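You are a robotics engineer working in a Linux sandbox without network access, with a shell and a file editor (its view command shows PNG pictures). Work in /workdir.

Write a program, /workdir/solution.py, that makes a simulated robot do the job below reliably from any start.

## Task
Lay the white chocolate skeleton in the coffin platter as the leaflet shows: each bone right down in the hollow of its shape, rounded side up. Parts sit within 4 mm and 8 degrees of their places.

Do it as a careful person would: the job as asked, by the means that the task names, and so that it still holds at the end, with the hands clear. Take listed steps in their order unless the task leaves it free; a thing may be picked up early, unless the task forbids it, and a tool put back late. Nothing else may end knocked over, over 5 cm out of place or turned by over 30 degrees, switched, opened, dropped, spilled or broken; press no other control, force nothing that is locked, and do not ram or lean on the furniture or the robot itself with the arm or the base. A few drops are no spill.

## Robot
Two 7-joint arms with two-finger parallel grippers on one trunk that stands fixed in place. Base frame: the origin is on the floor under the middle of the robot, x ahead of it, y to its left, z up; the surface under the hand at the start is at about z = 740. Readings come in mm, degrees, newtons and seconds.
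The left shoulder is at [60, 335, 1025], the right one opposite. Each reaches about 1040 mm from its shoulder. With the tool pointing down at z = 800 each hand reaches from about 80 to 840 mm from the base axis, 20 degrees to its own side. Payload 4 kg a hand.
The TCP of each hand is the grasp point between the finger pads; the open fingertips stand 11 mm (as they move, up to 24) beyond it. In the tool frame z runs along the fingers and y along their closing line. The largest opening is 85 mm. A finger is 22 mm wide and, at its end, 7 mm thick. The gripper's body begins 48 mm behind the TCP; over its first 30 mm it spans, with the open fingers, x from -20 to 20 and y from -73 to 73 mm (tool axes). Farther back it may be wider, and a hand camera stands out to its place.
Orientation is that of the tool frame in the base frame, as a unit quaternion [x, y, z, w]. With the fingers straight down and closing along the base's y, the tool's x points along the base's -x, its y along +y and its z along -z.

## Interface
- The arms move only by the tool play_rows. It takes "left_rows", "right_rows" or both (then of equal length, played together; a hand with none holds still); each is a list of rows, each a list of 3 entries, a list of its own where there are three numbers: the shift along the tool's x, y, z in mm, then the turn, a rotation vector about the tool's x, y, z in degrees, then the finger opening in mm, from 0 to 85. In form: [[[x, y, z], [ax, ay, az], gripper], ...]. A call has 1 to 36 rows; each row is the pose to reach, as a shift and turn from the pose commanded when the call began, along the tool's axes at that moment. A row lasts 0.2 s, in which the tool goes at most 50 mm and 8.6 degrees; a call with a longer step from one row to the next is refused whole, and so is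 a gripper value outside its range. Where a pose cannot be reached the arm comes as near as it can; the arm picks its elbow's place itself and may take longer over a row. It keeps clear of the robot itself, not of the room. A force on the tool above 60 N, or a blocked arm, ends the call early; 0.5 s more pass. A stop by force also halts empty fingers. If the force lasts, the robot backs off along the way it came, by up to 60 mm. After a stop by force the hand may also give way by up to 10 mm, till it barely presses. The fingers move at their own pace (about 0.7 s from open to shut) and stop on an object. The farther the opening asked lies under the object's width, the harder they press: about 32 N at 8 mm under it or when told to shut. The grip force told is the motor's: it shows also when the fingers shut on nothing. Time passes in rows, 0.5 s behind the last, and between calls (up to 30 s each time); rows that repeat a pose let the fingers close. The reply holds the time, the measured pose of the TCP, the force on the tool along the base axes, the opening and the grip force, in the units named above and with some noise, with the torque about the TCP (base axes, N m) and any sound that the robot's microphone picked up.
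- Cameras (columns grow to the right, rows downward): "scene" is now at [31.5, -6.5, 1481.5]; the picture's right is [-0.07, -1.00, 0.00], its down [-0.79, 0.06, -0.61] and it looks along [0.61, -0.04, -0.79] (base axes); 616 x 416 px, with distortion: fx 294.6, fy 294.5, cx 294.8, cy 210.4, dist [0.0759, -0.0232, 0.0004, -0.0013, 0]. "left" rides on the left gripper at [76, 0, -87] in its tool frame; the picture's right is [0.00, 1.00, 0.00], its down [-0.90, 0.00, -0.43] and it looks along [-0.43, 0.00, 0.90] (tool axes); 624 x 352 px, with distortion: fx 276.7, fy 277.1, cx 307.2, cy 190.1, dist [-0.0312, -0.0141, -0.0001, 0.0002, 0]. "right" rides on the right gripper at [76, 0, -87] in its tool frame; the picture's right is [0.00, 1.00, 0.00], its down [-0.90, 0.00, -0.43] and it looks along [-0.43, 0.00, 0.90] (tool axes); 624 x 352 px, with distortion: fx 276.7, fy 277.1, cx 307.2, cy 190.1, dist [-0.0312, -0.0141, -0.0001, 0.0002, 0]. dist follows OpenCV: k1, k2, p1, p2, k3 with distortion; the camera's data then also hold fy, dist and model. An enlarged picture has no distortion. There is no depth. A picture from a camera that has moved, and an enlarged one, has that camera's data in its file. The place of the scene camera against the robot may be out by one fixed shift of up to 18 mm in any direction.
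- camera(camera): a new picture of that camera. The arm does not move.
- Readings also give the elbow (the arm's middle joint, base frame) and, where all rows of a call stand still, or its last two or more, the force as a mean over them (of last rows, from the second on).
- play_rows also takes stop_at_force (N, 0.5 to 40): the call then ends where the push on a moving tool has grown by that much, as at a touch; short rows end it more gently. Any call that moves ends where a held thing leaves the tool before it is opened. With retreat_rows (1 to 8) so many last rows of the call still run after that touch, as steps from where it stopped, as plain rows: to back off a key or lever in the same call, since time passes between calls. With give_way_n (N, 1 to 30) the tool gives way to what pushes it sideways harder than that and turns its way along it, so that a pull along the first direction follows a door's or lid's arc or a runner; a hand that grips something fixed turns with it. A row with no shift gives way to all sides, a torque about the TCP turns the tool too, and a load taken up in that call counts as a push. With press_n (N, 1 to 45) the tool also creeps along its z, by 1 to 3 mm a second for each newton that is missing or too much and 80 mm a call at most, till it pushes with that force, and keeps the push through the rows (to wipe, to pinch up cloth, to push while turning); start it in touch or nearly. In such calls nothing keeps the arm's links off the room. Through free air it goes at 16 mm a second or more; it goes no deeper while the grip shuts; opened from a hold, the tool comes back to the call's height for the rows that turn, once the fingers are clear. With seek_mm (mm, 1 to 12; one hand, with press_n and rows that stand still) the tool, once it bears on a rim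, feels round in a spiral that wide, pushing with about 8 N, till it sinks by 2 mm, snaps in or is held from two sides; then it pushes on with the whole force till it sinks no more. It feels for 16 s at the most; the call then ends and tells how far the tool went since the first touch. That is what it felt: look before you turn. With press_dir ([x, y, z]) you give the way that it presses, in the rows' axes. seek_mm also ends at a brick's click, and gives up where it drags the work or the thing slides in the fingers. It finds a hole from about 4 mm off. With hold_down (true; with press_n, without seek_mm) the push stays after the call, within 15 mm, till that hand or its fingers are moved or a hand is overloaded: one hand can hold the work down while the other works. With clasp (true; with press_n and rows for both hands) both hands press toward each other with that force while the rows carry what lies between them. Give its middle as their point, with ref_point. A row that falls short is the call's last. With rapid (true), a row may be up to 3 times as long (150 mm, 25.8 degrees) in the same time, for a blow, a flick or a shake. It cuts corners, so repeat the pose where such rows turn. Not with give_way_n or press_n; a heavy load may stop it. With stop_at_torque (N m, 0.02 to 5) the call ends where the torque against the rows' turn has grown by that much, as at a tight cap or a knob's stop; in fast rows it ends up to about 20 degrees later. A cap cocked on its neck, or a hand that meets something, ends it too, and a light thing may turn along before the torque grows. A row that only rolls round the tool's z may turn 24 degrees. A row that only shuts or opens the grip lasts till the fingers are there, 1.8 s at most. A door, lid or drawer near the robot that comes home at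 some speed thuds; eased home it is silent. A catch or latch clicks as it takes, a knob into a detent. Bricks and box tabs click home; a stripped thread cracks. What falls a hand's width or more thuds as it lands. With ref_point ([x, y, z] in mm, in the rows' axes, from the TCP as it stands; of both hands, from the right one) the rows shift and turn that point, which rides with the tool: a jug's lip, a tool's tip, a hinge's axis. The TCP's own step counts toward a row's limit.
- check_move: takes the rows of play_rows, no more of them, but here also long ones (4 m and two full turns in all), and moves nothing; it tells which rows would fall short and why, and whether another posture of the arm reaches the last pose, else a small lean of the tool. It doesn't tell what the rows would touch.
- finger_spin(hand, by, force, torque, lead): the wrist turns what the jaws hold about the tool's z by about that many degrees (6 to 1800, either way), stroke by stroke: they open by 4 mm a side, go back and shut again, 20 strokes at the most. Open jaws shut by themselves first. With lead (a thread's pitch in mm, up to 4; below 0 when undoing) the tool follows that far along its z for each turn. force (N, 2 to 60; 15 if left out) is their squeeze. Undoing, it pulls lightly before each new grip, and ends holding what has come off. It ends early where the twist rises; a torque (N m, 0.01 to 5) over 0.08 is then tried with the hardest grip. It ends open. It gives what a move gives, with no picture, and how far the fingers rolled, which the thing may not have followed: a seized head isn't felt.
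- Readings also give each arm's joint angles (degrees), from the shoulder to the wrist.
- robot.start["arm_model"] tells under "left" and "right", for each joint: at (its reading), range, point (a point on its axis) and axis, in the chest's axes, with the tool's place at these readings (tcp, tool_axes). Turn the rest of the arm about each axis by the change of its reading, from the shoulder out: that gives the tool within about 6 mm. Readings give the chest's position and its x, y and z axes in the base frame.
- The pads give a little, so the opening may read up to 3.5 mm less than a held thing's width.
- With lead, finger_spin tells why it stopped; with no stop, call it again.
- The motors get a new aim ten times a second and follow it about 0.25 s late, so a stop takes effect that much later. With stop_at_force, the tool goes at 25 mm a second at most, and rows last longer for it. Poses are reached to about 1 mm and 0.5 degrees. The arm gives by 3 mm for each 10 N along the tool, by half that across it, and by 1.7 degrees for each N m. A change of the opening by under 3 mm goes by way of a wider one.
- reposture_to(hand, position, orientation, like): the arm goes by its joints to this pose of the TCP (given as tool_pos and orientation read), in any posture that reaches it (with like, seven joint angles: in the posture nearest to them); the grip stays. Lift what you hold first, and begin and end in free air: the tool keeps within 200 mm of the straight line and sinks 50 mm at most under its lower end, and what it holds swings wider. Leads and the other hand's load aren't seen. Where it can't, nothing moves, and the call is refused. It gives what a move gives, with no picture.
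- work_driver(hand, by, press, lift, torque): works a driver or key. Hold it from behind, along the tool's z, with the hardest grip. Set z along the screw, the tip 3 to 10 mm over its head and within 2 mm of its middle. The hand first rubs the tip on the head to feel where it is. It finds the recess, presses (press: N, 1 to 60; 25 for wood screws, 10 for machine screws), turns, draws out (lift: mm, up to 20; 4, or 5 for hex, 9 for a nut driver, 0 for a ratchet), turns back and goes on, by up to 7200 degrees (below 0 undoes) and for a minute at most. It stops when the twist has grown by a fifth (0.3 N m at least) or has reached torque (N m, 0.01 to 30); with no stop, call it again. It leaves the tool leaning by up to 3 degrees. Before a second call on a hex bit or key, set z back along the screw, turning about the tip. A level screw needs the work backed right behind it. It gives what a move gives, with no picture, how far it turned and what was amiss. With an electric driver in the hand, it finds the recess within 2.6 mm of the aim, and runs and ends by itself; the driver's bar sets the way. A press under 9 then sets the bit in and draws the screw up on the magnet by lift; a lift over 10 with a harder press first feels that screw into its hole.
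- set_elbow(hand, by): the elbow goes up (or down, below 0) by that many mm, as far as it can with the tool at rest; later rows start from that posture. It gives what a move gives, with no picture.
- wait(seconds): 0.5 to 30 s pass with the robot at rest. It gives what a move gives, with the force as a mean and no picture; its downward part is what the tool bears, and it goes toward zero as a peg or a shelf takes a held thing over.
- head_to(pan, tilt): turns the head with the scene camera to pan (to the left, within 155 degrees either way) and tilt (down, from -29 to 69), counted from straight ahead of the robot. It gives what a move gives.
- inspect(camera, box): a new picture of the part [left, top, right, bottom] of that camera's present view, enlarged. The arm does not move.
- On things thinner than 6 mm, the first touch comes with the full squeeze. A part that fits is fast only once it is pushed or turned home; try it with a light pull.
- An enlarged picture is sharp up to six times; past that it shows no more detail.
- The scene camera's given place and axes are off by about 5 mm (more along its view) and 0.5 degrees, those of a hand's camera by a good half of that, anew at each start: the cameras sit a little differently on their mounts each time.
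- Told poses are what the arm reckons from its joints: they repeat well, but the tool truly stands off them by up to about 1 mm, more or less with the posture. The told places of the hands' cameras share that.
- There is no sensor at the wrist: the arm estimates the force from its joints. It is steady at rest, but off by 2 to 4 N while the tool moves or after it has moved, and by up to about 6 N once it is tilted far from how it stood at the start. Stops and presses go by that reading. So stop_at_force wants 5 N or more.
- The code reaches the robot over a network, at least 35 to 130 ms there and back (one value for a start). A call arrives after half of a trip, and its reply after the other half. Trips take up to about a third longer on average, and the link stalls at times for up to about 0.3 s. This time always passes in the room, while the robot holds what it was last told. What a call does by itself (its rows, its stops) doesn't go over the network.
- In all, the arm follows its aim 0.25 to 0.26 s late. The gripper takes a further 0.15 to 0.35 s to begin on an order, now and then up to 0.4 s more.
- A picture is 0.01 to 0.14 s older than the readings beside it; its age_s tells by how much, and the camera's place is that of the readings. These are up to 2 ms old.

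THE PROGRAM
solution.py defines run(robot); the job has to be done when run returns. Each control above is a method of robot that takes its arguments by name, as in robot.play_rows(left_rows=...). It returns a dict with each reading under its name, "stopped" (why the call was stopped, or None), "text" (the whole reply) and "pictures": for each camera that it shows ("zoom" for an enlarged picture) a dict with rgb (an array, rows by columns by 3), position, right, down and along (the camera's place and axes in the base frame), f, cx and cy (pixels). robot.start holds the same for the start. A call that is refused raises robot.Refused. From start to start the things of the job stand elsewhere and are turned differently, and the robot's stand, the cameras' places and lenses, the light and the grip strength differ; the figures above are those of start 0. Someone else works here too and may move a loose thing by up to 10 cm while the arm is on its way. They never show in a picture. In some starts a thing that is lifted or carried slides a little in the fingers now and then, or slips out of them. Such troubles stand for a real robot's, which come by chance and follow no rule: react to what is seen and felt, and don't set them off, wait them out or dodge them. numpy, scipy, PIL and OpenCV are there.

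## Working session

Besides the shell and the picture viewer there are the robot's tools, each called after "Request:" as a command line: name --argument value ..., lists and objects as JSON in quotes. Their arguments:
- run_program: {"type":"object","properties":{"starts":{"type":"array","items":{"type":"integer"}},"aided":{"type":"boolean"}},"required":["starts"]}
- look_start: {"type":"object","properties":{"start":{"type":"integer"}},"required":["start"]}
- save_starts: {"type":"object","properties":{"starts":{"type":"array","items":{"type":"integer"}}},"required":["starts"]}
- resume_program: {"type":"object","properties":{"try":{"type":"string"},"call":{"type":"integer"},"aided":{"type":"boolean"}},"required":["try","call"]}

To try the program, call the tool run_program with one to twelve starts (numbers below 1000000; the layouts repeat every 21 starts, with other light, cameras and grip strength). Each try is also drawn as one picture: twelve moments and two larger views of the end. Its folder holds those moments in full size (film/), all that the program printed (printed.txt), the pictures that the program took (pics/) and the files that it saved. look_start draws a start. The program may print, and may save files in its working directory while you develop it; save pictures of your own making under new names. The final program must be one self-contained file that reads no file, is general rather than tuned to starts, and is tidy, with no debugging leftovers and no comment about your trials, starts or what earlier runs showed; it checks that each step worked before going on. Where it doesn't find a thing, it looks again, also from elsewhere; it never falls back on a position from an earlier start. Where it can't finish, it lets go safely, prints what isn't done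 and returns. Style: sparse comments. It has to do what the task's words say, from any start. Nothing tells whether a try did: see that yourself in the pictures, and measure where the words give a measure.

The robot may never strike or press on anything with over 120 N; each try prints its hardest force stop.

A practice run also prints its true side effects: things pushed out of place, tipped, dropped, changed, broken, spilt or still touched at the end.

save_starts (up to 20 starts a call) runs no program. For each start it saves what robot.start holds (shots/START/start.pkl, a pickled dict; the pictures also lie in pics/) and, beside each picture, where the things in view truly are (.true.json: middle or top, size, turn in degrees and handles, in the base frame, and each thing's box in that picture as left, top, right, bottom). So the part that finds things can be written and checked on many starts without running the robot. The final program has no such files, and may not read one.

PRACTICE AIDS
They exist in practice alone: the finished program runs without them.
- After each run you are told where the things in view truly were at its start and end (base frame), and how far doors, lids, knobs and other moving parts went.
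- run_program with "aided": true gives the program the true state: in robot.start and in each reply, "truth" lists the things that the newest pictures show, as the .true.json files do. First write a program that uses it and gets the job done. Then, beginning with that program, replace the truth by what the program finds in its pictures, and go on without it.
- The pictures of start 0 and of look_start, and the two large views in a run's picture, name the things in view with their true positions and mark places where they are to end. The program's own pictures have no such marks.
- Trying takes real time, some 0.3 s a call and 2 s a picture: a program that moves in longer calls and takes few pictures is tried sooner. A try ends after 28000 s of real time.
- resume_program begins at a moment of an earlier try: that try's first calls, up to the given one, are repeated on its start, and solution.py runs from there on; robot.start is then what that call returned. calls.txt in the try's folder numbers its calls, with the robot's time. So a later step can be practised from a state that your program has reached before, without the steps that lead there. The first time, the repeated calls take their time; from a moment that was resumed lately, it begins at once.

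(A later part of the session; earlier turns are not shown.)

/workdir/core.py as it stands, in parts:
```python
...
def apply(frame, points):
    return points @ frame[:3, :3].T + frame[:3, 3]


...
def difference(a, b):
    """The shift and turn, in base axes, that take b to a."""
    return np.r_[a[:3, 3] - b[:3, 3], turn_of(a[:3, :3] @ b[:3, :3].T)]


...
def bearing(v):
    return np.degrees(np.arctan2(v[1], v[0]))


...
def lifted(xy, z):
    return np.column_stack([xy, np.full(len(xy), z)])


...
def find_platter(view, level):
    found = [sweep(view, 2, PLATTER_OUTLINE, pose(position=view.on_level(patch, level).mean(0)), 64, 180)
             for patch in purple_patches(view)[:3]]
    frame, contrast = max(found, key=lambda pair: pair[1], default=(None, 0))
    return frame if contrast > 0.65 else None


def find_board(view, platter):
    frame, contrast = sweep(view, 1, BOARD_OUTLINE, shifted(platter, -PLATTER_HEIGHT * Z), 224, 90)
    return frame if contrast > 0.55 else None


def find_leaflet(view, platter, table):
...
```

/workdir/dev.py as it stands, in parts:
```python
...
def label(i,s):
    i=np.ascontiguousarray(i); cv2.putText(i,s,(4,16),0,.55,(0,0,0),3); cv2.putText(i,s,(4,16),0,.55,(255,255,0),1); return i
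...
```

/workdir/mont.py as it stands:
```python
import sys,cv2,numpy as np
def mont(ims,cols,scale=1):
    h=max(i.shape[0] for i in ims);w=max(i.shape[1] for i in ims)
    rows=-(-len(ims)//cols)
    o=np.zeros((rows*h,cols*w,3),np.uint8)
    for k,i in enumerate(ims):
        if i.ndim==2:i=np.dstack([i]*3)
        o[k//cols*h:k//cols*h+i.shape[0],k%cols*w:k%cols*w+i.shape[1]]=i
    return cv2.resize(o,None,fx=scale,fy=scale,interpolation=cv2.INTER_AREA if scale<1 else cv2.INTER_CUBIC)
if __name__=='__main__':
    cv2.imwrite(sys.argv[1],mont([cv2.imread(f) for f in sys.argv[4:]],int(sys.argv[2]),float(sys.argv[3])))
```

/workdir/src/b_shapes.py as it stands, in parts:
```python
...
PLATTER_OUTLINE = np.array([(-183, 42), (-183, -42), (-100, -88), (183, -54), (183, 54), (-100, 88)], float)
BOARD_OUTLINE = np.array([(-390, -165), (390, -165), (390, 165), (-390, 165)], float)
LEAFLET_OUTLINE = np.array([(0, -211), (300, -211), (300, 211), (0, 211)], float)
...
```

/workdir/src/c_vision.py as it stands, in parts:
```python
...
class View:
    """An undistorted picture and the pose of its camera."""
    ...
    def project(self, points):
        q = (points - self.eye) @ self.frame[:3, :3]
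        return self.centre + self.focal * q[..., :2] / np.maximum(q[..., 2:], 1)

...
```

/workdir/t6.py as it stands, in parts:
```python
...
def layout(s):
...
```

```bash
cd /workdir && cat src/g_plan.py t6.py dev.py
```

```text
# ---------------------------------------------------------------- choosing a grasp

PITCHES = np.arange(-60, 61, 5)
ROLLS = np.array([0, -0.5, 0.5, -1, 1])  # as parts of the most that is allowed
RELEASE_GAP = 2.0


class Bone:
    def __init__(self, shape, frame, hollow=None):
        self.shape, self.frame, self.hollow = shape, frame, hollow


class Goal:
    """A pose to let a bone go at: in a hollow, or on the table for a new grasp."""

    def __init__(self, frame, hollow=None, cost=0.0):
        self.frame, self.hollow, self.cost = frame, hollow, cost


class Plan:
    def __init__(self, arm, goal, width, gap, hold, pick, place, cost):
        self.arm, self.goal, self.width, self.gap, self.cost = arm, goal, width, gap, cost
        self.hold = hold  # the bone in the tool frame
        self.pick, self.place = pick, place  # tool poses


def way_up(tool):
    """The steepest direction that runs along the finger pads."""
    return unit(Z - tool[2, 1] * tool[:3, 1])


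def rolled(frame, axis, middle, limit):
    """A bone's pose with each of the small sideways leans that the pads or the bone's own weight take out again."""
    pivot, hinge = apply(frame, middle), unit(np.cross(frame[:3, :3] @ axis, Z))
    leans = [turn(hinge * roll * limit) for roll in ROLLS]
    return np.array([pose(lean, pivot - lean @ pivot) @ frame for lean in leans])


def reachable_grasps(arms, bone, goals, rough):
    """Ways to hold the bone with which an arm reaches both it and a goal, the easiest first."""
    shape, found = bone.shape, []
    grips = shape.grips + [(Z, 0, 2 * HALF, 6, 0)]
    for (axis, x, width, wall, cost), sign in itertools.product(grips, (1, -1)):
        closing, middle = sign * axis, x * X
        if abs(bone.frame[2, :3] @ axis) > 0.7:
            continue
        down = unit(closing * (bone.frame[2, :3] @ closing) - bone.frame[2, :3])
        fingers = [turn(closing * pitch) @ down for pitch in PITCHES]
        tools = np.array([pose(np.column_stack([np.cross(closing, z), closing, z]), middle - fingertip(width) * z)
                          for z in fingers])

        def easiest(frame, limit, price):
            frames = rolled(frame, axis, middle, limit)
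            poses = frames[:, None] @ tools
            lean = np.degrees(np.arccos(np.clip(-poses[..., 2, 2], -1, 1)))
            costs = np.where(lean < 58, 0.1 * lean + 0.004 * lean ** 2, np.inf) + price * limit * np.abs(ROLLS)[:, None]
            costs = np.array([costs + arm.strain(poses) for arm in arms])
            return costs.min(1), frames[costs.argmin(1)]

        pick_costs, sources = easiest(bone.frame, 24 if rough else min(10, np.degrees(5 / width)), 1.2)
        for goal in goals:
            if abs(goal.frame[2, :3] @ axis) > 0.1:
                continue
            goal_costs, ends = easiest(goal.frame, min(7, np.degrees(1.2 / (shape.corners @ axis).max())), 1.5)
            totals = cost + goal.cost + pick_costs + goal_costs
            found += [(totals[a, p], arms[a], goal, tools[p], sources[a, p], ends[a, p], axis, middle, width, wall)
                      for a, p in np.argwhere(np.isfinite(totals))]
    return sorted(found, key=lambda grasp: grasp[0])


def plan_move(arms, ground, bone, goals, rough=False):
    """The best plan that takes the bone to one of the goals with the hand clear of all else, or None."""
    best, misses = None, {}
    for cost, arm, goal, tool, source, end, axis, middle, width, wall in reachable_grasps(arms, bone, goals, rough):
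        if best and cost + 1 > best.cost:
            break
        key = (source @ tool).tobytes()
        if misses.get(key, 0) >= 4:
            continue
        misses[key] = misses.get(key, 0) + 1
        across, upward = (X, Y) if axis[2] else (np.cross(axis, Z), Z)
        contact = np.array([middle + a * across + b * upward
                            for a in np.linspace(-wall, wall, 7) for b in np.arange(-5.75, 5.5, 0.5)])
        bulges = bone.shape.skin[np.abs(bone.shape.skin @ axis) > width / 2 + 0.7]

        def room(frame, gap, rises=(0,)):
            hand = np.vstack([hand_points(width + 2 * gap), hand_points(width)[:120]])
            return min(ground.clearance(apply(frame, hand) + rise * way_up(frame)) for rise in rises) - 1.2

        for aside, gap in itertools.product((0, -3, 3, -6, 6), (6, 3)):
            extra = 0.5 * abs(aside) + 6 - gap
            if best and cost + extra > best.cost:
                continue
            depth = 5.0
            for _ in range(3):
                grasp = tool @ pose(position=(aside, 0, depth))
                spare = min(room(source @ grasp, gap), room(end @ grasp, RELEASE_GAP))
                if not -12 < spare < 0:
                    break
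                depth += (spare - 0.05) / min(-(source @ grasp)[2, 2], -(end @ grasp)[2, 2])
            if spare < 0 or room(source @ grasp, gap, (6, 14, 25)) < 0:
                continue
            touched, struck = ((np.abs(q[:, 0]) < 11 + margin) & (q[:, 2] < fingertip(width) + max(margin, 0))
                               for q, margin in ((apply(inverse(grasp), contact), -1), (apply(inverse(grasp), bulges), 1)))
            held = 11.5 * touched.mean()
            total = cost + extra + 2 * max(0, 7 - held)
            if held > 3.2 and not struck.any() and (not best or total < best.cost):
                best = Plan(arm, goal, width, gap, inverse(grasp), source @ grasp, end @ grasp, total)
    return best


def seats(platter, hollows):
    return [Goal(shifted(platter @ hollow.seat @ twin, 0.7 * Z), hollow)
            for hollow in hollows for twin in hollow.shape.twins]


def free_spots(arms, ground, board):
    """Level, empty places on or just beside the board that suit both arms, the best first."""
    half = BOARD_OUTLINE.max(0) + 105
    spots = apply(board, lifted(np.array(list(itertools.product(*(np.arange(-h, h + 1, 30) for h in half)))), 0))
    disc = lifted(np.array([p for p in itertools.product(range(-96, 97, 8), repeat=2) if np.hypot(*p) <= 96]), 0)
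    rated = []
    for spot in spots:
        awkward = max(abs(np.linalg.norm((spot - arm.shoulder)[:2]) - 520) for arm in arms)
        if awkward < 200:
            level = ground.heights(spot[None])[0]
            free = np.linalg.norm(disc[ground.heights(spot + disc) != level], axis=1).min(initial=96)
            if free >= 48:
                rated.append((0.25 * awkward - free, np.r_[spot[:2], level]))
    chosen = []
    for _, spot in sorted(rated, key=lambda pair: pair[0]):
        if all(np.linalg.norm(spot - other) > 80 for other in chosen):
            chosen.append(spot)
    return chosen[:3]


def resting_turns(bone):
    """Attitudes to set a bone down in, with their costs: first nearer to upright, then as it lies."""
    up = bone.frame[2, :3]
    face = levelled(bone.frame)[0][2, :3].round()
    if face[2] < 0:
        ups = [-X] if bone.shape is SKULL else [X] if bone.shape in (RIBS, PELVIS) else [Y, -Y]
    else:
        ups = [Z]
    better = []
    for new_up in ups:
        axis = np.cross(new_up, up)
        hinge = np.where(np.abs(axis) == np.abs(axis).max(), np.sign(axis), 0)
        for short in (0, 10, 20) if angle(new_up, up) > 20 and not new_up[0] else (0,):
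            better.append((turn(swing(turn(short * hinge) @ new_up, Z)), 0.6 * short))
    return [better] if face[2] > 0 else [better, [(levelled(bone.frame)[0][:3, :3], 0)]]


def plan_next(arms, ground, board, platter, bone, hollows):
    """Straight into a hollow if that can be done well; else to a free spot, turned toward upright."""
    direct = plan_move(arms, ground, bone, seats(platter, hollows)) if bone.frame[2, 2] > 0.7 else None
    if direct and direct.cost < 40:
        return direct
    spots = free_spots(arms, ground, board)
    for attitudes, rough, spot in itertools.product(resting_turns(bone), (False, True), spots):
        goals = []
        for (attitude, cost), yaw in itertools.product(attitudes, range(0, 360, 30)):
            frame = pose(turn(yaw * Z) @ attitude)
            goals.append(Goal(shifted(frame, spot + (1 - bone.shape.lowest(frame)) * Z), cost=cost))
        for _ in range(6):
            plan = plan_move(arms, ground, bone, goals, rough)
            if not plan:
                break
            flat = pose(levelled(plan.goal.frame)[0][:3, :3])
            if flat[2, 2] < 0.7:
                return plan
            rested = Bone(bone.shape, shifted(flat, spot + HALF * Z))
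            then = plan_move(arms, ground, rested, seats(platter, hollows))
            if then:
                return direct if direct and direct.cost < then.cost + 15 else plan
            goals = [goal for goal in goals if apart(goal.frame, plan.goal.frame)[1] > 25]
    return direct


from dev import *
import json,sys
class R: pass
def layout(s):
    T={}
    for c in ['scene','left','right']:
        for t in json.load(open(f'shots/{s}/pics/000_{c}.true.json'))['things']: T[(t['name'],tuple(t['centre']))]=t
    T=list(T.values()); p=T[0]; platter=pose(turn(Z*p['yaw']),np.array(p['centre'])+7*Z)
    b=[t for t in T if 'board' in t['name']]; board=pose(turn(-90*Z),np.array(b[0]['centre'])+6*Z if b else platter[:3,3]+[0,2,-14])
    bones=[]
    for t in T:
        if t['name'] not in BY: continue
        c=np.array(t['centre']); Rm=turn(Z*t['yaw'])
        if t['tilt']>=80: Rm=Rm@turn(X*t['tilt'])
        elif t['tilt']:
            d=c-board[:3,3]; out=X*np.sign(d[0]) if abs(d[0])-165>abs(d[1])-390 else Y*np.sign(d[1]); Rm=turn(np.cross(Z,out)*t['tilt'])@Rm
        bones.append(Bone(BY[t['name']],pose(Rm,c)))
    return platter,board,pose(LEAFLET_LEAN,board[:3,3]+[190,-50,-12]),bones
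if __name__=='__main__':
  for s in map(int,sys.argv[1:]):
    r=R(); r.start=pickle.load(open(f'shots/{s}/start.pkl','rb')); arms=[Arm(r,'left'),Arm(r,'right')]
    platter,board,leaf,bones=layout(s); out=[]; t0=time.time()
    for h in HOLLOWS:
        b=[b for b in bones if b.shape is h.shape and not b.hollow][0]; o=f"{b.shape.name[:4]}"+(f"T{tilt(b.frame):.0f}" if tilt(b.frame)>1 else '')
        for k in range(5):
            g=Ground(740.,board,platter,leaf,[x for x in bones if x is not b])
            p=plan_next(arms,g,board,platter,b,[x for x in HOLLOWS if x.shape is h.shape and all(y.hollow is not x for y in bones)])
            if not p: o+=f' NONE{b.frame[:3,3]}'; bones.remove(b); break
            o+=f" {p.arm.side[0]}{p.width:.0f}:{180-tilt(p.pick):.0f}/{180-tilt(p.place):.0f}c{p.cost:.0f}"
            f=levelled(p.goal.frame)[0]
            if p.goal.hollow: b.frame=f; b.hollow=p.goal.hollow; break
            b.frame=shifted(f,Z*(g.heights(f[None,:3,3])[0]-b.shape.lowest(f)))
        if k or not p or p.cost>22: out.append(o)
    print(s,round(time.time()-t0),'s',' | '.join(out),flush=True)
import pickle,cv2,numpy as np
from mont import mont
from explib import Rz
def proj(p,P):
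    M=np.array([p['right'],p['down'],p['along']]); q=(P-p['position'])@M.T
    x=q[...,0]/q[...,2]; y=q[...,1]/q[...,2]
    if 'dist' in p:
        k1,k2,p1,p2,k3=p['dist']; r=x*x+y*y; g=1+k1*r+k2*r*r+k3*r**3
        x,y=x*g+2*p1*x*y+p2*(r+2*x*x),y*g+p1*(r+2*y*y)+2*p2*x*y
    return np.stack([p['cx']+p['f']*x,p['cy']+p.get('fy',p['f'])*y],-1)
def rect(p,c,yaw,hx,hy,s):
    X,Y=np.meshgrid(np.arange(-hx*s,hx*s+1)/s,-np.arange(-hy*s,hy*s+1)/s)
    P=np.stack([X,Y,0*X],-1)@Rz(yaw).T+c
    return cv2.remap(p['rgb'][:,:,::-1],proj(p,P).astype('f4'),None,cv2.INTER_CUBIC)
def grid(i,hx,hy,s,st=5):
    o=i.copy()
    for x in range(-(hx//st)*st,hx+1,st): cv2.line(o,((x+hx)*s,0),((x+hx)*s,9999),(255,0,0) if x==0 else (0,160,0),1)
    for x in range(-(hy//st)*st,hy+1,st): cv2.line(o,(0,(x+hy)*s),(9999,(x+hy)*s),(255,0,0) if x==0 else (0,160,0),1)
    return cv2.addWeighted(i,.65,o,.35,0)
from core import *
BY={'chocolate '+s.name:s for s in SHAPES}
def draw(v,model,frame,img=None,sc=1,**hid):
    i=cv2.resize(v.rgb[:,:,::-1],None,fx=sc,fy=sc,interpolation=cv2.INTER_CUBIC) if img is None else img
    t=Traces(v,model,frame,3.0,**hid)
    if t.count:
        for p,e in zip(t.pixels,t.evidence()):
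            cv2.circle(i,tuple((((p+.5)*sc-.5)*16).astype(int).tolist()),14,(0,255,0) if e>0 else (0,0,255),-1,cv2.LINE_AA,4)
    return i
def label(i,s):
    i=np.ascontiguousarray(i); cv2.putText(i,s,(4,16),0,.55,(0,0,0),3); cv2.putText(i,s,(4,16),0,.55,(255,255,0),1); return i
np.set_printoptions(precision=2,suppress=True,linewidth=160)
import time
def tp(st,h): return pose(Rotation.from_quat(st[h+'_orientation']).as_matrix(),st[h+'_tool_pos'])
def tilt(F): return angle(F[:3,2],Z)
def same(f,g): return f.model is g.model and min(apart(f.frame,g.frame@t)[1] for t in g.model.twins)<40
def desc(f):
    s=f"{f.model.name[:5]} {f.frame[:3,3].round(1)} y{bearing(f.frame[:3,0]):.1f} T{tilt(f.frame):.1f} sc{f.score:.0f}/{f.count} sh{f.share:.2f}"
    r=[g for g in getattr(f,'rivals',[]) if not same(f,g)]
    if r: g=best_of(r); s+=f" | 2nd {g.model.name[:5]} T{tilt(g.frame):.0f} {g.score:.0f}"
    return s
```

View /workdir/start0/pics/000_scene.png

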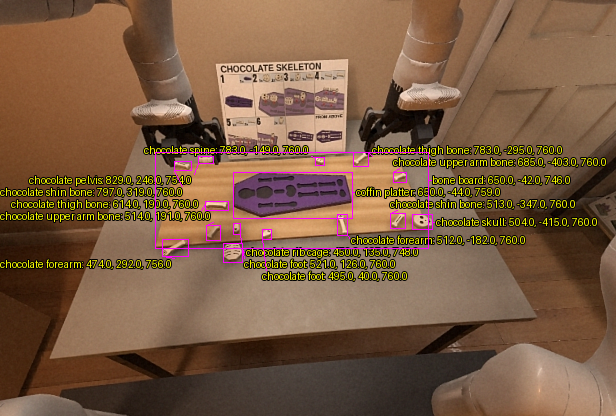

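```bash
cd /workdir && cat summ.py && python3 summ.py | cut -c1-420 | head -60; cat explib.py; cat mont.py; ls runs runs/*
```

```text
import json,pickle,numpy as np,cv2
ims=[]
for s in range(21):
    T={}
    for c in ['scene','left','right']:
        for t in json.load(open(f'shots/{s}/pics/000_{c}.true.json'))['things']:
            T[(t['name'],tuple(t['centre']))]=t
    print('---',s,len(T))
    print('; '.join(f"{t['name'].replace('chocolate ','').replace(' bone','')} {[int(x) for x in t['centre']]} y{int(t['yaw'])}"+(f" T{t['tilt']}" if t['tilt'] else '') for t in T.values()))
    d=pickle.load(open(f'shots/{s}/start.pkl','rb'))
    ims.append(d['pictures']['scene']['rgb'])
    print(set((t['name'][10:14],tuple(t['size'])) for t in T.values())-(S if s else set()), d['head pan, tilt'],d['pictures']['scene']['position'],[ (c,d['pictures'][c]['f'],d['pictures'][c]['rgb'].shape) for c in d['pictures']])
    if s==0:S=set((t['name'][10:14],tuple(t['size'])) for t in T.values())
ims=[i[60:330,100:520] for i in ims]
ims+= [ims[0]*0]*3
cv2.imwrite('pics/all1.png',np.vstack([np.hstack(ims[r*4:r*4+4]) for r in range(6)])[:,:,::-1])
--- 0 16
coffin platter [650, -44, 759] y-90; skull [504, -415, 760] y-110; rib cage [450, 135, 748] y-176; spine [783, -149, 760] y-130; pelvis [829, 246, 754] y-180 T29; upper arm [514, 191, 760] y147; upper arm [685, -403, 760] y-66; forearm [512, -182, 760] y3; forearm [474, 292, 756] y115 T26; thigh [783, -295, 760] y-50; thigh [614, 190, 760] y-99; shin [797, 319, 760] y68; shin [513, -347, 760] y135; foot [521, 126, 76
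{('thig', (64.0, 20.0, 16.0)), ('skul', (51.0, 44.0, 16.0)), ('', (780.0, 330.0, 12.0)), ('shin', (54.0, 17.0, 16.0)), ('pelv', (30.0, 50.0, 16.0)), ('tter', (366.0, 176.0, 14.0)), ('rib ', (50.0, 52.0, 16.0)), ('uppe', (44.0, 17.0, 16.0)), ('foot', (30.0, 19.0, 16.0)), ('fore', (68.0, 20.0, 16.0)), ('spin', (33.0, 15.0, 16.0))} [-4.2, 52.5] [  31.5   -6.5 1481.5] [('scene', 294.6, (416, 616, 3)), ('right', 276.7, (3
--- 1 16
coffin platter [616, -40, 759] y-169; skull [529, -206, 760] y-11; rib cage [704, 161, 760] y-57; spine [521, -383, 760] y93; pelvis [788, 154, 760] y37; upper arm [505, 123, 760] y77; upper arm [791, -344, 760] y156; forearm [622, -248, 760] y3; forearm [472, 283, 755] y-116 T23; thigh [774, -282, 760] y-28; thigh [632, 231, 760] y110; shin [767, 313, 760] y54; shin [552, -328, 760] y33; foot [763, 222, 760] y92; fo
set() [0.7, 45.6] [3.9900e+01 1.2000e+00 1.4926e+03] [('scene', 301.6, (416, 616, 3)), ('right', 276.7, (352, 624, 3)), ('left', 276.7, (352, 624, 3))]
--- 2 16
coffin platter [650, -44, 759] y-90; skull [502, -397, 760] y-56; rib cage [675, 227, 760] y-103; spine [594, -343, 760] y111; pelvis [791, 272, 760] y-59; upper arm [540, 199, 760] y45; upper arm [754, -418, 760] y-54; forearm [472, -103, 756] y167 T16; forearm [605, 352, 759] y94 T21; thigh [745, -316, 760] y117; thigh [614, 190, 760] y-99; shin [852, 215, 748] y16; shin [584, -445, 748] y-5; foot [522, 333, 760] y
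set() [-3.7, 51.5] [  32.9   -5.7 1483.1] [('scene', 278.1, (416, 616, 3)), ('right', 276.7, (352, 624, 3)), ('left', 276.7, (352, 624, 3))]
--- 3 16
coffin platter [700, 6, 759] y-90; skull [659, -410, 748] y70; rib cage [628, 377, 760] y-124; spine [671, -341, 760] y-116; pelvis [522, 330, 754] y154 T28; upper arm [592, 253, 760] y-176; upper arm [856, -360, 760] y-51; forearm [549, 23, 760] y103; forearm [551, 146, 760] y28; thigh [775, -286, 760] y-78; thigh [664, 240, 760] y-99; shin [863, 359, 760] y157; shin [587, -341, 760] y79; foot [727, 373, 760] y-136;
set() [-1.1, 45.4] [  40.1   -1.9 1492.8] [('scene', 318.7, (416, 616, 3)), ('right', 276.7, (352, 624, 3)), ('left', 276.7, (352, 624, 3))]
--- 4 16
coffin platter [650, -44, 759] y-90; skull [511, -131, 760] y-76; rib cage [442, -25, 748] y-69; spine [732, -309, 760] y29; pelvis [463, 124, 748] y0; upper arm [567, 178, 760] y53; upper arm [702, -380, 760] y-45; forearm [818, -381, 759] y-9 T22; forearm [474, 288, 757] y-147 T18; thigh [827, -337, 757] y20 T17; thigh [664, 195, 760] y-30; shin [805, 262, 760] y-46; shin [531, -397, 760] y-163; foot [705, 367, 748
set() [1.2, 58.4] [  23.7    1.7 1472.9] [('scene', 271.0, (416, 616, 3)), ('right', 276.7, (352, 624, 3)), ('left', 276.7, (352, 624, 3))]
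--- 5 15
coffin platter [700, 6, 759] y-90; skull [515, -60, 755] y173 T16; rib cage [875, 271, 757] y26 T22; spine [853, -14, 760] y-127; pelvis [499, 126, 748] y-7; upper arm [561, 113, 760] y21; upper arm [774, -376, 760] y-134; forearm [535, 47, 760] y14; forearm [738, 431, 748] y-4 T180; thigh [889, -258, 748] y-84; thigh [688, 237, 760] y-45; shin [786, 305, 760] y-50; shin [637, -303, 760] y29; foot [664, 409, 754] y11
set() [-1.8, 50.1] [  34.6   -2.9 1485.3] [('scene', 249.4, (416, 616, 3)), ('right', 276.7, (352, 624, 3)), ('left', 276.7, (352, 624, 3))]
--- 6 16
coffin platter [626, -41, 759] y89; skull [564, -465, 748] y-75; rib cage [524, 359, 756] y-160 T22; spine [442, -255, 748] y133; pelvis [843, 204, 748] y92; upper arm [511, 175, 760] y-32; upper arm [798, -378, 760] y-166; forearm [697, -454, 755] y80 T13; forearm [517, 274, 760] y-79; thigh [758, -274, 760] y-69; thigh [614, 190, 760] y-99; shin [704, 380, 748] y-176 T180; shin [535, -331, 760] y-34; foot [616, 377
set() [-7.9, 51.6] [  32.   -12.2 1482.9] [('scene', 256.3, (416, 616, 3)), ('right', 276.7, (352, 624, 3)), ('left', 276.7, (352, 624, 3))]
--- 7 16
coffin platter [650, -94, 759] y-90; skull [557, -330, 760] y-86; rib cage [494, 30, 760] y168; spine [848, -351, 748] y-6; pelvis [680, 272, 760] y82; upper arm [504, 165, 760] y143; upper arm [680, -506, 748] y90; forearm [597, -513, 749] y160 T90; forearm [514, 261, 760] y135; thigh [785, -353, 760] y47; thigh [614, 140, 760] y-99; shin [778, 253, 760] y-96; shin [524, -403, 760] y22; foot [590, 242, 760] y130; fo
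set() [-9.6, 51.3] [  32.1  -14.9 1483.4] [('scene', 254.2, (416, 616, 3)), ('right', 276.7, (352, 624, 3)), ('left', 276.7, (352, 624, 3))]
--- 8 15
coffin platter [650, 6, 759] y-90; skull [479, -96, 758] y162 T25; rib cage [772, 358, 760] y-131; spine [525, -205, 760] y-165; pelvis [473, 324, 754] y-153 T29; upper arm [478, 166, 757] y176 T29; upper arm [669, -265, 760] y-65; forearm [732, -400, 748] y4; forearm [516, 23, 760] y-139; thigh [789, -216, 760] y-37; thigh [645, 254, 760] y-10; shin [688, 425, 749] y7 T90; shin [465, -242, 755] y16 T16; foot [536, 2
set() [-0.7, 57.0] [ 2.5700e+01 -1.0000e+00  1.4749e+03] [('scene', 310.5, (416, 616, 3)), ('right', 276.7, (352, 624, 3)), ('left', 276.7, (352, 624, 3))]
--- 9 15
coffin platter [700, -44, 759] y-90; skull [645, -393, 760] y-90; rib cage [606, 262, 760] y166; spine [567, -388, 760] y-62; pelvis [522, 200, 754] y180 T29; upper arm [570, 65, 760] y176; upper arm [721, -447, 748] y-21; forearm [526, -180, 757] y54 T23; forearm [519, 272, 756] y-15 T15; thigh [808, -274, 760] y-69; thigh [664, 190, 760] y-99; shin [734, 323, 760] y33; shin [567, -441, 748] y0; foot [726, 270, 760]
set() [0.5, 57.0] [2.5600e+01 8.0000e-01 1.4749e+03] [('scene', 296.7, (416, 616, 3)), ('right', 276.7, (352, 624, 3)), ('left', 276.7, (352, 624, 3))]
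--- 10 16
coffin platter [650, 56, 759] y-90; skull [464, -150, 754] y-160 T15; rib cage [761, 385, 760] y-142; spine [449, -55, 748] y76; pelvis [588, 384, 760] y-166; upper arm [519, 266, 760] y64; upper arm [845, -238, 748] y170; forearm [743, -344, 756] y146 T21; forearm [596, 482, 748] y27; thigh [718, -190, 760] y88; thigh [611, 275, 760] y-24; shin [797, 308, 760] y100; shin [566, -222, 760] y-91; foot [510, 53, 760] y-
set() [9.4, 52.4] [  30.7   14.4 1481.7] [('scene', 258.1, (416, 616, 3)), ('right', 276.7, (352, 624, 3)), ('left', 276.7, (352, 624, 3))]
--- 11 16
coffin platter [650, -44, 759] y-90; skull [665, -403, 760] y136; rib cage [474, 237, 757] y47 T20; spine [805, -135, 760] y55; pelvis [709, 380, 748] y-103; upper arm [450, 124, 748] y-89 T180; upper arm [771, -443, 756] y-103 T24; forearm [487, -206, 760] y-150; forearm [526, 90, 760] y-80; thigh [793, -336, 760] y-45; thigh [644, 192, 760] y64; shin [743, 222, 760] y38; shin [591, -414, 760] y-15; foot [577, 326, 
set() [-0.1, 61.2] [ 1.960e+01 -1.000e-01  1.469e+03] [('scene', 285.9, (416, 616, 3)), ('right', 276.7, (352, 624, 3)), ('left', 276.7, (352, 624, 3))]
--- 12 16
coffin platter [650, -44, 759] y-90; skull [633, -405, 760] y162; rib cage [490, 71, 760] y-82; spine [517, -366, 760] y-163; pelvis [696, 290, 760] y-109; upper arm [561, 181, 760] y-102; upper arm [800, -386, 760] y13; forearm [452, -197, 749] y-71 T90; forearm [786, 62, 760] y55; thigh [785, -288, 760] y126; thigh [614, 190, 760] y-99; shin [776, 372, 754] y70 T15; shin [529, -406, 760] y-12; foot [551, 289, 760] 
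set() [-2.4, 57.4] [  25.2   -3.4 1474.3] [('scene', 287.4, (416, 616, 3)), ('right', 276.7, (352, 624, 3)), ('left', 276.7, (352, 624, 3))]
--- 13 16
coffin platter [700, -94, 759] y-90; skull [562, -265, 760] y11; rib cage [836, -2, 760] y95; spine [709, -499, 747] y138 T90; pelvis [633, 290, 760] y-176; upper arm [502, 139, 748] y-83 T180; upper arm [873, -380, 757] y39 T30; forearm [496, -112, 748] y111; forearm [537, 207, 760] y54; thigh [783, -331, 760] y38; thigh [664, 140, 760] y-99; shin [788, 320, 748] y36; shin [646, -363, 760] y-165; foot [749, 159, 760
set() [-1.9, 50.0] [  34.8   -3.1 1485.3] [('scene', 233.9, (416, 616, 3)), ('right', 276.7, (352, 624, 3)), ('left', 276.7, (352, 624, 3))]
--- 14 16
coffin platter [650, -44, 759] y-90; skull [448, -308, 748] y-119; rib cage [449, 225, 748] y77; spine [652, -310, 760] y-87; pelvis [805, 297, 760] y16; upper arm [520, 123, 760] y-128; upper arm [716, -405, 760] y-22; forearm [501, -78, 760] y13; forearm [458, 96, 748] y-83; thigh [841, -300, 748] y-64; thigh [587, 198, 760] y108; shin [731, 373, 749] y-26 T90; shin [542, -367, 760] y-55; foot [514, 24, 760] y49; f
set() [-4.1, 52.5] [  31.5   -6.2 1481.5] [('scene', 235.2, (416, 616, 3)), ('right', 276.7, (352, 624, 3)), ('left', 276.7, (352, 624, 3))]
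--- 15 16
coffin platter [700, 56, 759] y-90; skull [697, -309, 760] y-38; rib cage [864, 374, 760] y131; spine [550, -64, 760] y-48; pelvis [693, 475, 748] y-100; upper arm [527, 270, 757] y-160 T28; upper arm [864, -287, 760] y103; forearm [511, -240, 749] y-94 T90; forearm [588, 372, 760] y20; thigh [796, -248, 760] y-148; thigh [664, 290, 760] y-99; shin [727, 414, 760] y96; shin [620, -267, 760] y-69; foot [520, 358, 748]
set() [1.8, 49.1] [  35.9    2.9 1486.9] [('scene', 297.1, (416, 616, 3)), ('right', 276.7, (352, 624, 3)), ('left', 276.7, (352, 624, 3))]
--- 16 16
coffin platter [650, -44, 759] y-90; skull [606, -360, 760] y139; rib cage [472, 78, 756] y47 T18; spine [517, -358, 760] y-152; pelvis [551, 326, 760] y28; upper arm [471, 159, 748] y99; upper arm [668, -452, 748] y-45; forearm [514, -125, 760] y66; forearm [627, 345, 760] y169; thigh [785, -388, 760] y169; thigh [614, 190, 760] y-99; shin [704, 229, 760] y11; shin [505, -421, 760] y169; foot [773, 113, 760] y-24; f
set() [1.6, 52.1] [  32.2    2.6 1482.1] [('scene', 248.5, (416, 616, 3)), ('right', 276.7, (352, 624, 3)), ('left', 276.7, (352, 624, 3))]
--- 17 16
coffin platter [603, -100, 759] y-14; skull [609, -446, 760] y93; rib cage [611, 167, 760] y-82; spine [832, -497, 747] y-99 T90; pelvis [805, 263, 755] y35 T22; upper arm [526, 85, 760] y-14; upper arm [680, -525, 760] y173; forearm [580, -289, 760] y23; forearm [512, 199, 760] y108; thigh [783, -412, 760] y105; thigh [612, 60, 760] y174; shin [851, 126, 748] y50; shin [476, -507, 757] y40 T23; foot [687, 274, 748] 
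set() [-8.8, 52.5] [  30.8  -13.4 1481.6] [('scene', 279.3, (416, 616, 3)), ('right', 276.7, (352, 624, 3)), ('left', 276.7, (352, 624, 3))]
--- 18 16
coffin platter [614, -151, 759] y-173; skull [491, -371, 760] y-22; rib cage [486, 55, 760] y-106; spine [731, -499, 760] y55; pelvis [616, 195, 760] y138; upper arm [506, -8, 760] y-23; upper arm [786, -540, 756] y137 T31; forearm [603, -323, 760] y2; forearm [535, 216, 760] y179; thigh [834, -433, 755] y-139 T15; thigh [657, 89, 760] y-164; shin [726, 168, 760] y149; shin [585, -548, 748] y-12; foot [799, 201, 760]
set() [-12.8, 51.2] [  31.1  -19.8 1483.5] [('scene', 278.2, (416, 616, 3)), ('right', 276.7, (352, 624, 3)), ('left', 276.7, (352, 624, 3))]
--- 19 16
coffin platter [650, -44, 759] y-90; skull [735, -451, 754] y-13 T19; rib cage [542, 202, 760] y17; spine [476, -375, 755] y-2 T34; pelvis [526, 348, 760] y139; upper arm [451, 136, 748] y110; upper arm [836, -350, 748] y-50 T90; forearm [586, -344, 760] y11; forearm [460, 196, 755] y24 T12; thigh [776, -283, 760] y160; thigh [614, 190, 760] y-99; shin [745, 283, 760] y169; shin [575, -414, 760] y154; foot [473, 42, 
set() [-3.5, 52.0] [  32.2   -5.4 1482.3] [('scene', 247.6, (416, 616, 3)), ('right', 276.7, (352, 624, 3)), ('left', 276.7, (352, 624, 3))]
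import numpy as np, pickle, time
from scipy.spatial.transform import Rotation as Ro
_f=open('dbg.txt','w') if __name__!='explib' else None
def dbg(*a): print(*a,file=_f,flush=True)
def Rz(a): return Ro.from_euler('z',a,degrees=True).as_matrix()
def Ry(a): return Ro.from_euler('y',a,degrees=True).as_matrix()
def Rx(a): return Ro.from_euler('x',a,degrees=True).as_matrix()
DOWN=np.diag([1.,-1,-1])
def tool(yaw,pitch=0,roll=0): return Rz(yaw)@DOWN@Ry(pitch)@Rx(roll)
CAM=np.array([76.,0,-87]); CR=np.array([[0,1,0],[-.9024,0,-.431],[-.431,0,.9024]]).T
def wrap(a): return (a+180)%360-180
def split(R):
    z=R[:,2]; ax=np.cross([0,0,-1],z); s=np.linalg.norm(ax)
    rv=ax/s*np.arctan2(s,-z[2]) if s>1e-9 else np.zeros(3)
    M=Ro.from_rotvec(-rv).as_matrix()@R
    return rv,np.degrees(np.arctan2(M[1,0],M[0,0]))
class X:
    def __init__(s,robot):
        s.r=robot; s.st=robot.start; s.log=[]; s.g={'left':85,'right':85}; s.truth={}; s.moves=[]
    def pose(s,h): return np.array(s.st[h+'_tool_pos']),Ro.from_quat(s.st[h+'_orientation']).as_matrix()
    def go(s,h,p,R=None,g=None,step=40,hold=1,**kw):
        p0,R0=s.pose(h); p=np.array(p,float); R=R0 if R is None else R
        if g is not None: s.g[h]=g
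        t0,y0=split(R0); t1,y1=split(R)
        sy=335 if h=='left' else -335
        az=lambda p,R:np.degrees(np.arctan2((p-310*R[:,2])[1]-sy,(p-310*R[:,2])[0]-60))
        j=s.st[h+'_joint angles'][6]*(1 if h=='left' else -1); da=az(p,R)-az(p0,R0)
        j1=wrap(j-(y1-y0)+da); dy=j+da-j1
        n=int(max(1,np.linalg.norm(p-p0)/step+1,(abs(dy)+np.degrees(np.linalg.norm(t1-t0)))/8+1))
        P=[(p0+(p-p0)*u,Ro.from_rotvec(t0+(t1-t0)*u).as_matrix()@tool(y0+dy*u)) for u in np.arange(1,n+1)/n]
        P+=[P[-1]]*hold
        for k in range(0,len(P),20):
            pa,Ra=(p0,R0) if k==0 else P[k-1]
            rows=[[(Ra.T@(a-pa)).tolist(),Ro.from_matrix(Ra.T@b).as_rotvec(degrees=True).tolist(),s.g[h]] for a,b in P[k:k+20]]
            s.st=s.r.play_rows(**{h+'_rows':rows},**kw)
            if s.st['stopped']: print('STOP',s.st['stopped']); break
        pe,Re=s.pose(h)
        dbg(h,'go',p.round(1),'err',(pe-p).round(1),Ro.from_matrix(R.T@Re).as_rotvec(degrees=True).round(1),s.st[h+'_joint angles'],s.st[h+'_ft_force'],s.st[h+'_opening'],s.st[h+'_gripper_force'],s.st['t'])
        s.moves.append((h,p,R,{k:v for k,v in s.st.items() if k not in('pictures','truth')}))
    def shot(s,cam,tag,at=None,rad=45):
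        if at is None: r=s.r.camera(camera=cam); pic=r['pictures'][cam]
        else:
            c=s.r.start['pictures'][cam]
            if cam=='scene': C=c['position']; M=np.array([c['right'],c['down'],c['along']]).T
            else:
                p,R=s.pose(cam); C=p+R@CAM; M=R@CR
            q=M.T@(np.array(at)-C); u=c['cx']+c['f']*q[0]/q[2]; v=c['cy']+c['f']*q[1]/q[2]; d=c['f']*rad/q[2]
            H,W=c['rgb'].shape[:2]
            r=s.r.inspect(camera=cam,box=[int(max(0,u-d*W/H)),int(max(0,v-d)),int(min(W,u+d*W/H)),int(min(H,v+d))]); pic=r['pictures']['zoom']
        s.log.append(dict(tag=tag,cam=cam,pic=pic,truth=r.get('truth'),st={k:v for k,v in s.st.items() if k not in('pictures','truth','scene','left','right')}))
    def save(s): pickle.dump((s.log,s.moves),open('log.pkl','wb'))
import sys,cv2,numpy as np
def mont(ims,cols,scale=1):
    h=max(i.shape[0] for i in ims);w=max(i.shape[1] for i in ims)
    rows=-(-len(ims)//cols)
    o=np.zeros((rows*h,cols*w,3),np.uint8)
    for k,i in enumerate(ims):
        if i.ndim==2:i=np.dstack([i]*3)
        o[k//cols*h:k//cols*h+i.shape[0],k%cols*w:k%cols*w+i.shape[1]]=i
    return cv2.resize(o,None,fx=scale,fy=scale,interpolation=cv2.INTER_AREA if scale<1 else cv2.INTER_CUBIC)
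if __name__=='__main__':
    cv2.imwrite(sys.argv[1],mont([cv2.imread(f) for f in sys.argv[4:]],int(sys.argv[2]),float(sys.argv[3])))
runs:
002_start1
004_start0
005_start13
005_start16
006_start11
006_start19
006_start5
007_start16

runs/002_start1:
pics

runs/004_start0:
calls.txt
film
film.png
log.pkl
pics
printed.txt
solution.py

runs/005_start13:
calls.txt
film
film.png
log.pkl
pics
printed.txt
solution.py

runs/005_start16:
calls.txt
film
film.png
log.pkl
pics
printed.txt
solution.py

runs/006_start11:
calls.txt
dbg.txt
film
film.png
log.pkl
pics
printed.txt
solution.py

runs/006_start19:
calls.txt
dbg.txt
film
film.png
log.pkl
pics
printed.txt
solution.py

runs/006_start5:
calls.txt
dbg.txt
film
film.png
pics
printed.txt
solution.py

runs/007_start16:
calls.txt
dbg.txt
film
film.png
log.pkl
pics
printed.txt
solution.py
```

```bash
cd /workdir && cat > t7.py <<'E'
from t6 import *
cases=[(5,889,-258),(6,848,-300),(7,848,-351),(9,721,-447),(10,845,-238),(14,841,-300),(15,520,358),(19,836,-350),(20,467,-8)]
ims=[]
for s,x,y in cases:
    platter,board,leaf,bones=layout(s)
    S=2.5; im=np.full((400,400,3),120,np.uint8)
    def P(p): return np.column_stack([200-(p[:,1]-y)*S,200-(p[:,0]-x)*S]).astype(np.int32)
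    cv2.fillPoly(im,[P(apply(board,lifted(BOARD_OUTLINE,0)))],(80,150,200))
    cv2.polylines(im,[P(apply(leaf,lifted(LEAFLET_OUTLINE,0)))],True,(200,50,200),2)
    for b in bones:
        for so in b.shape.solids: cv2.fillPoly(im,[cv2.convexHull(P(apply(b.frame,so)))],(255,255,255))
    ims.append(label(im,f'{s} {x} {y}'))
cv2.imwrite('pics/fail.png',mont(ims,5,.8))
E
python3 t7.py
```

```text
(no output)
```

View /workdir/pics/fail.png

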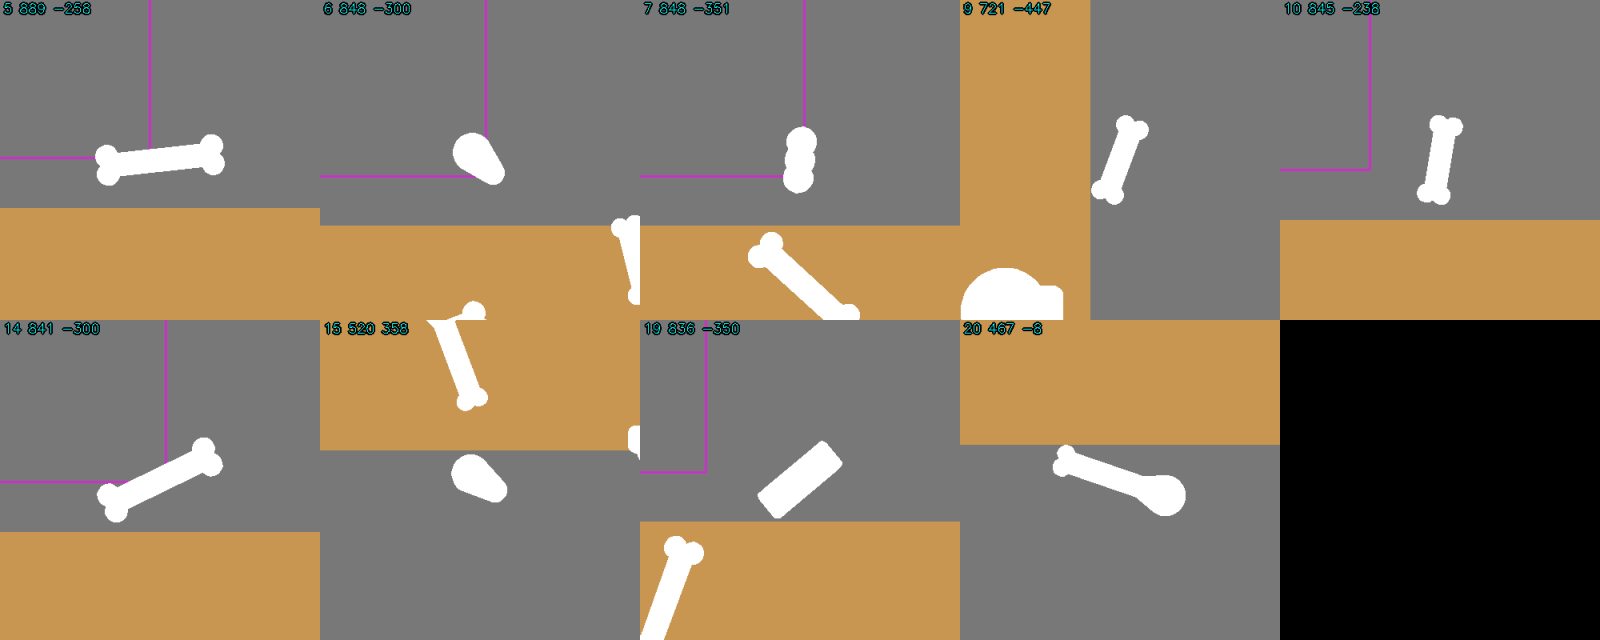

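```bash
cd /workdir && cat > t8.py <<'E'
from t6 import *
def undist(p):
    K=np.array([[p['f'],0,p['cx']-.5],[0,p.get('fy',p['f']),p['cy']-.5],[0,0,1]])
    q=dict(p); q['rgb']=cv2.undistort(p['rgb'],K,np.array(p['dist'],float)); return q
if __name__=='__main__':
  ims=[]
  for s in map(int,sys.argv[1:]):
    st=pickle.load(open(f'shots/{s}/start.pkl','rb')); v=View(undist(st['pictures']['scene']))
    P,B,L,bones=layout(s); t0=time.time()
    p=find_platter(v,766.)
    if p is None: print(s,'no platter'); continue
    b=find_board(v,p); l=find_leaflet(v,p,740.)
    im=cv2.resize(v.rgb[:,:,::-1],None,fx=2,fy=2,interpolation=cv2.INTER_CUBIC)
    def poly(f,o,c): cv2.polylines(im,[((v.project(apply(f,lifted(o,0)))+.5)*2).astype(np.int32)],True,c,1)
    poly(p,PLATTER_OUTLINE,(0,255,0))
    if b is not None: poly(b,BOARD_OUTLINE,(255,0,0))
    if l is not None: poly(l,LEAFLET_OUTLINE,(0,0,255))
    print(s,round(time.time()-t0,1),difference(p,P)[[0,1,5]], None if b is None else difference(b,B)[[0,1,5]], None if l is None else (l[:3,3]-p[:3,3]+P[:3,3]-B[:3,3],round(bearing(l[:3,1])-90)))
    c=(v.project(B[:3,3][None]+[60,0,30])[0]*2).astype(int)
    ims.append(label(im[max(0,c[1]-200):c[1]+170,max(0,c[0]-330):c[0]+330],str(s)))
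  cv2.imwrite('pics/survey.png',mont(ims[:9],3,.85))
E
python3 t8.py 5 6 7 10 14 0 1 17 18 2 3 4 8 9 11 12 13 15 16 19 20
```

```text
5 0.7 [-10.72   3.07   0.09] None (array([201.03,   7.62, -12.  ]), 0)
6 0.7 [-12.38   5.15  -0.54] None (array([197.62,  -0.53, -12.  ]), 0)
7 0.5 [-6.61 11.6  -0.51] [-10.61  11.6   -0.4 ] (array([201.28,   0.79, -12.  ]), -1)
10 0.7 [-13.44  -9.68   0.09] [-19.44 -11.68  -0.34] (array([197.25,   0.63, -12.  ]), 0)
14 0.7 [ 2.31 -7.16  0.69] [-1.69 -7.16  0.53] (array([203.14,   7.51, -12.  ]), 1)
0 0.8 [4.73 1.56 0.09] [ 0.73  1.56 -0.07] (array([201.81,   1.91, -12.  ]), 0)
1 0.7 [  5.86 -15.03  -0.19] [  3.86 -15.03   0.21] (array([205.94,  12.24, -12.  ]), 0)
17 0.8 [-3.03 -0.27 -0.24] None (array([194.89,   0.78, -12.  ]), 0)
18 0.8 [-4.64  5.16 -0.39] None (array([220.34,  29.8 , -12.  ]), 1)
2 0.6 [-2.39 13.78 -0.51] [-6.39 13.78 -0.4 ] (array([196.01, -24.18, -12.  ]), 0)
3 0.6 [ 5.09 -1.77  0.09] [1.09 0.23 0.2 ] (array([199.13,  15.71, -12.  ]), 2)
4 0.7 [-18.74  -3.49   0.09] [-20.74  -1.49   0.47] (array([192.31,   0.12, -12.  ]), 0)
8 0.7 [-7.26  1.59  0.69] [-9.26 -0.41  0.53] (array([201.9 ,  14.26, -12.  ]), 2)
9 0.7 [-5.26 19.69 -0.51] [-7.26 19.69 -0.13] (array([204.7 ,   3.09, -12.  ]), -2)
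11 0.7 [-25.43  -0.53   0.09] [-25.43   1.47   0.74] (array([198.16, -12.67, -12.  ]), 3)
12 0.8 [2.46 9.64 0.69] None (array([217.57,  10.74, -12.  ]), 2)
13 0.7 [ 17.6  -10.82   0.09] None (array([220.49, -15.99, -12.  ]), 1)
15 0.8 [ 9.49 -1.67 -1.11] [ 3.49  0.33 -0.73] (array([218.15,  15.15, -12.  ]), 1)
16 0.7 [12.6   8.33  0.09] [ 6.6   8.33 -0.34] (array([214.56,  10.81, -12.  ]), 0)
19 0.8 [ -0.38 -11.93  -0.51] [-6.38 -7.93 -0.4 ] (array([211.05, -46.74, -12.  ]), -3)
20 0.9 [ 8.22  7.21 -0.51] [ 2.22 11.21 -0.4 ] (array([215.03, -14.55, -12.  ]), 0)
```

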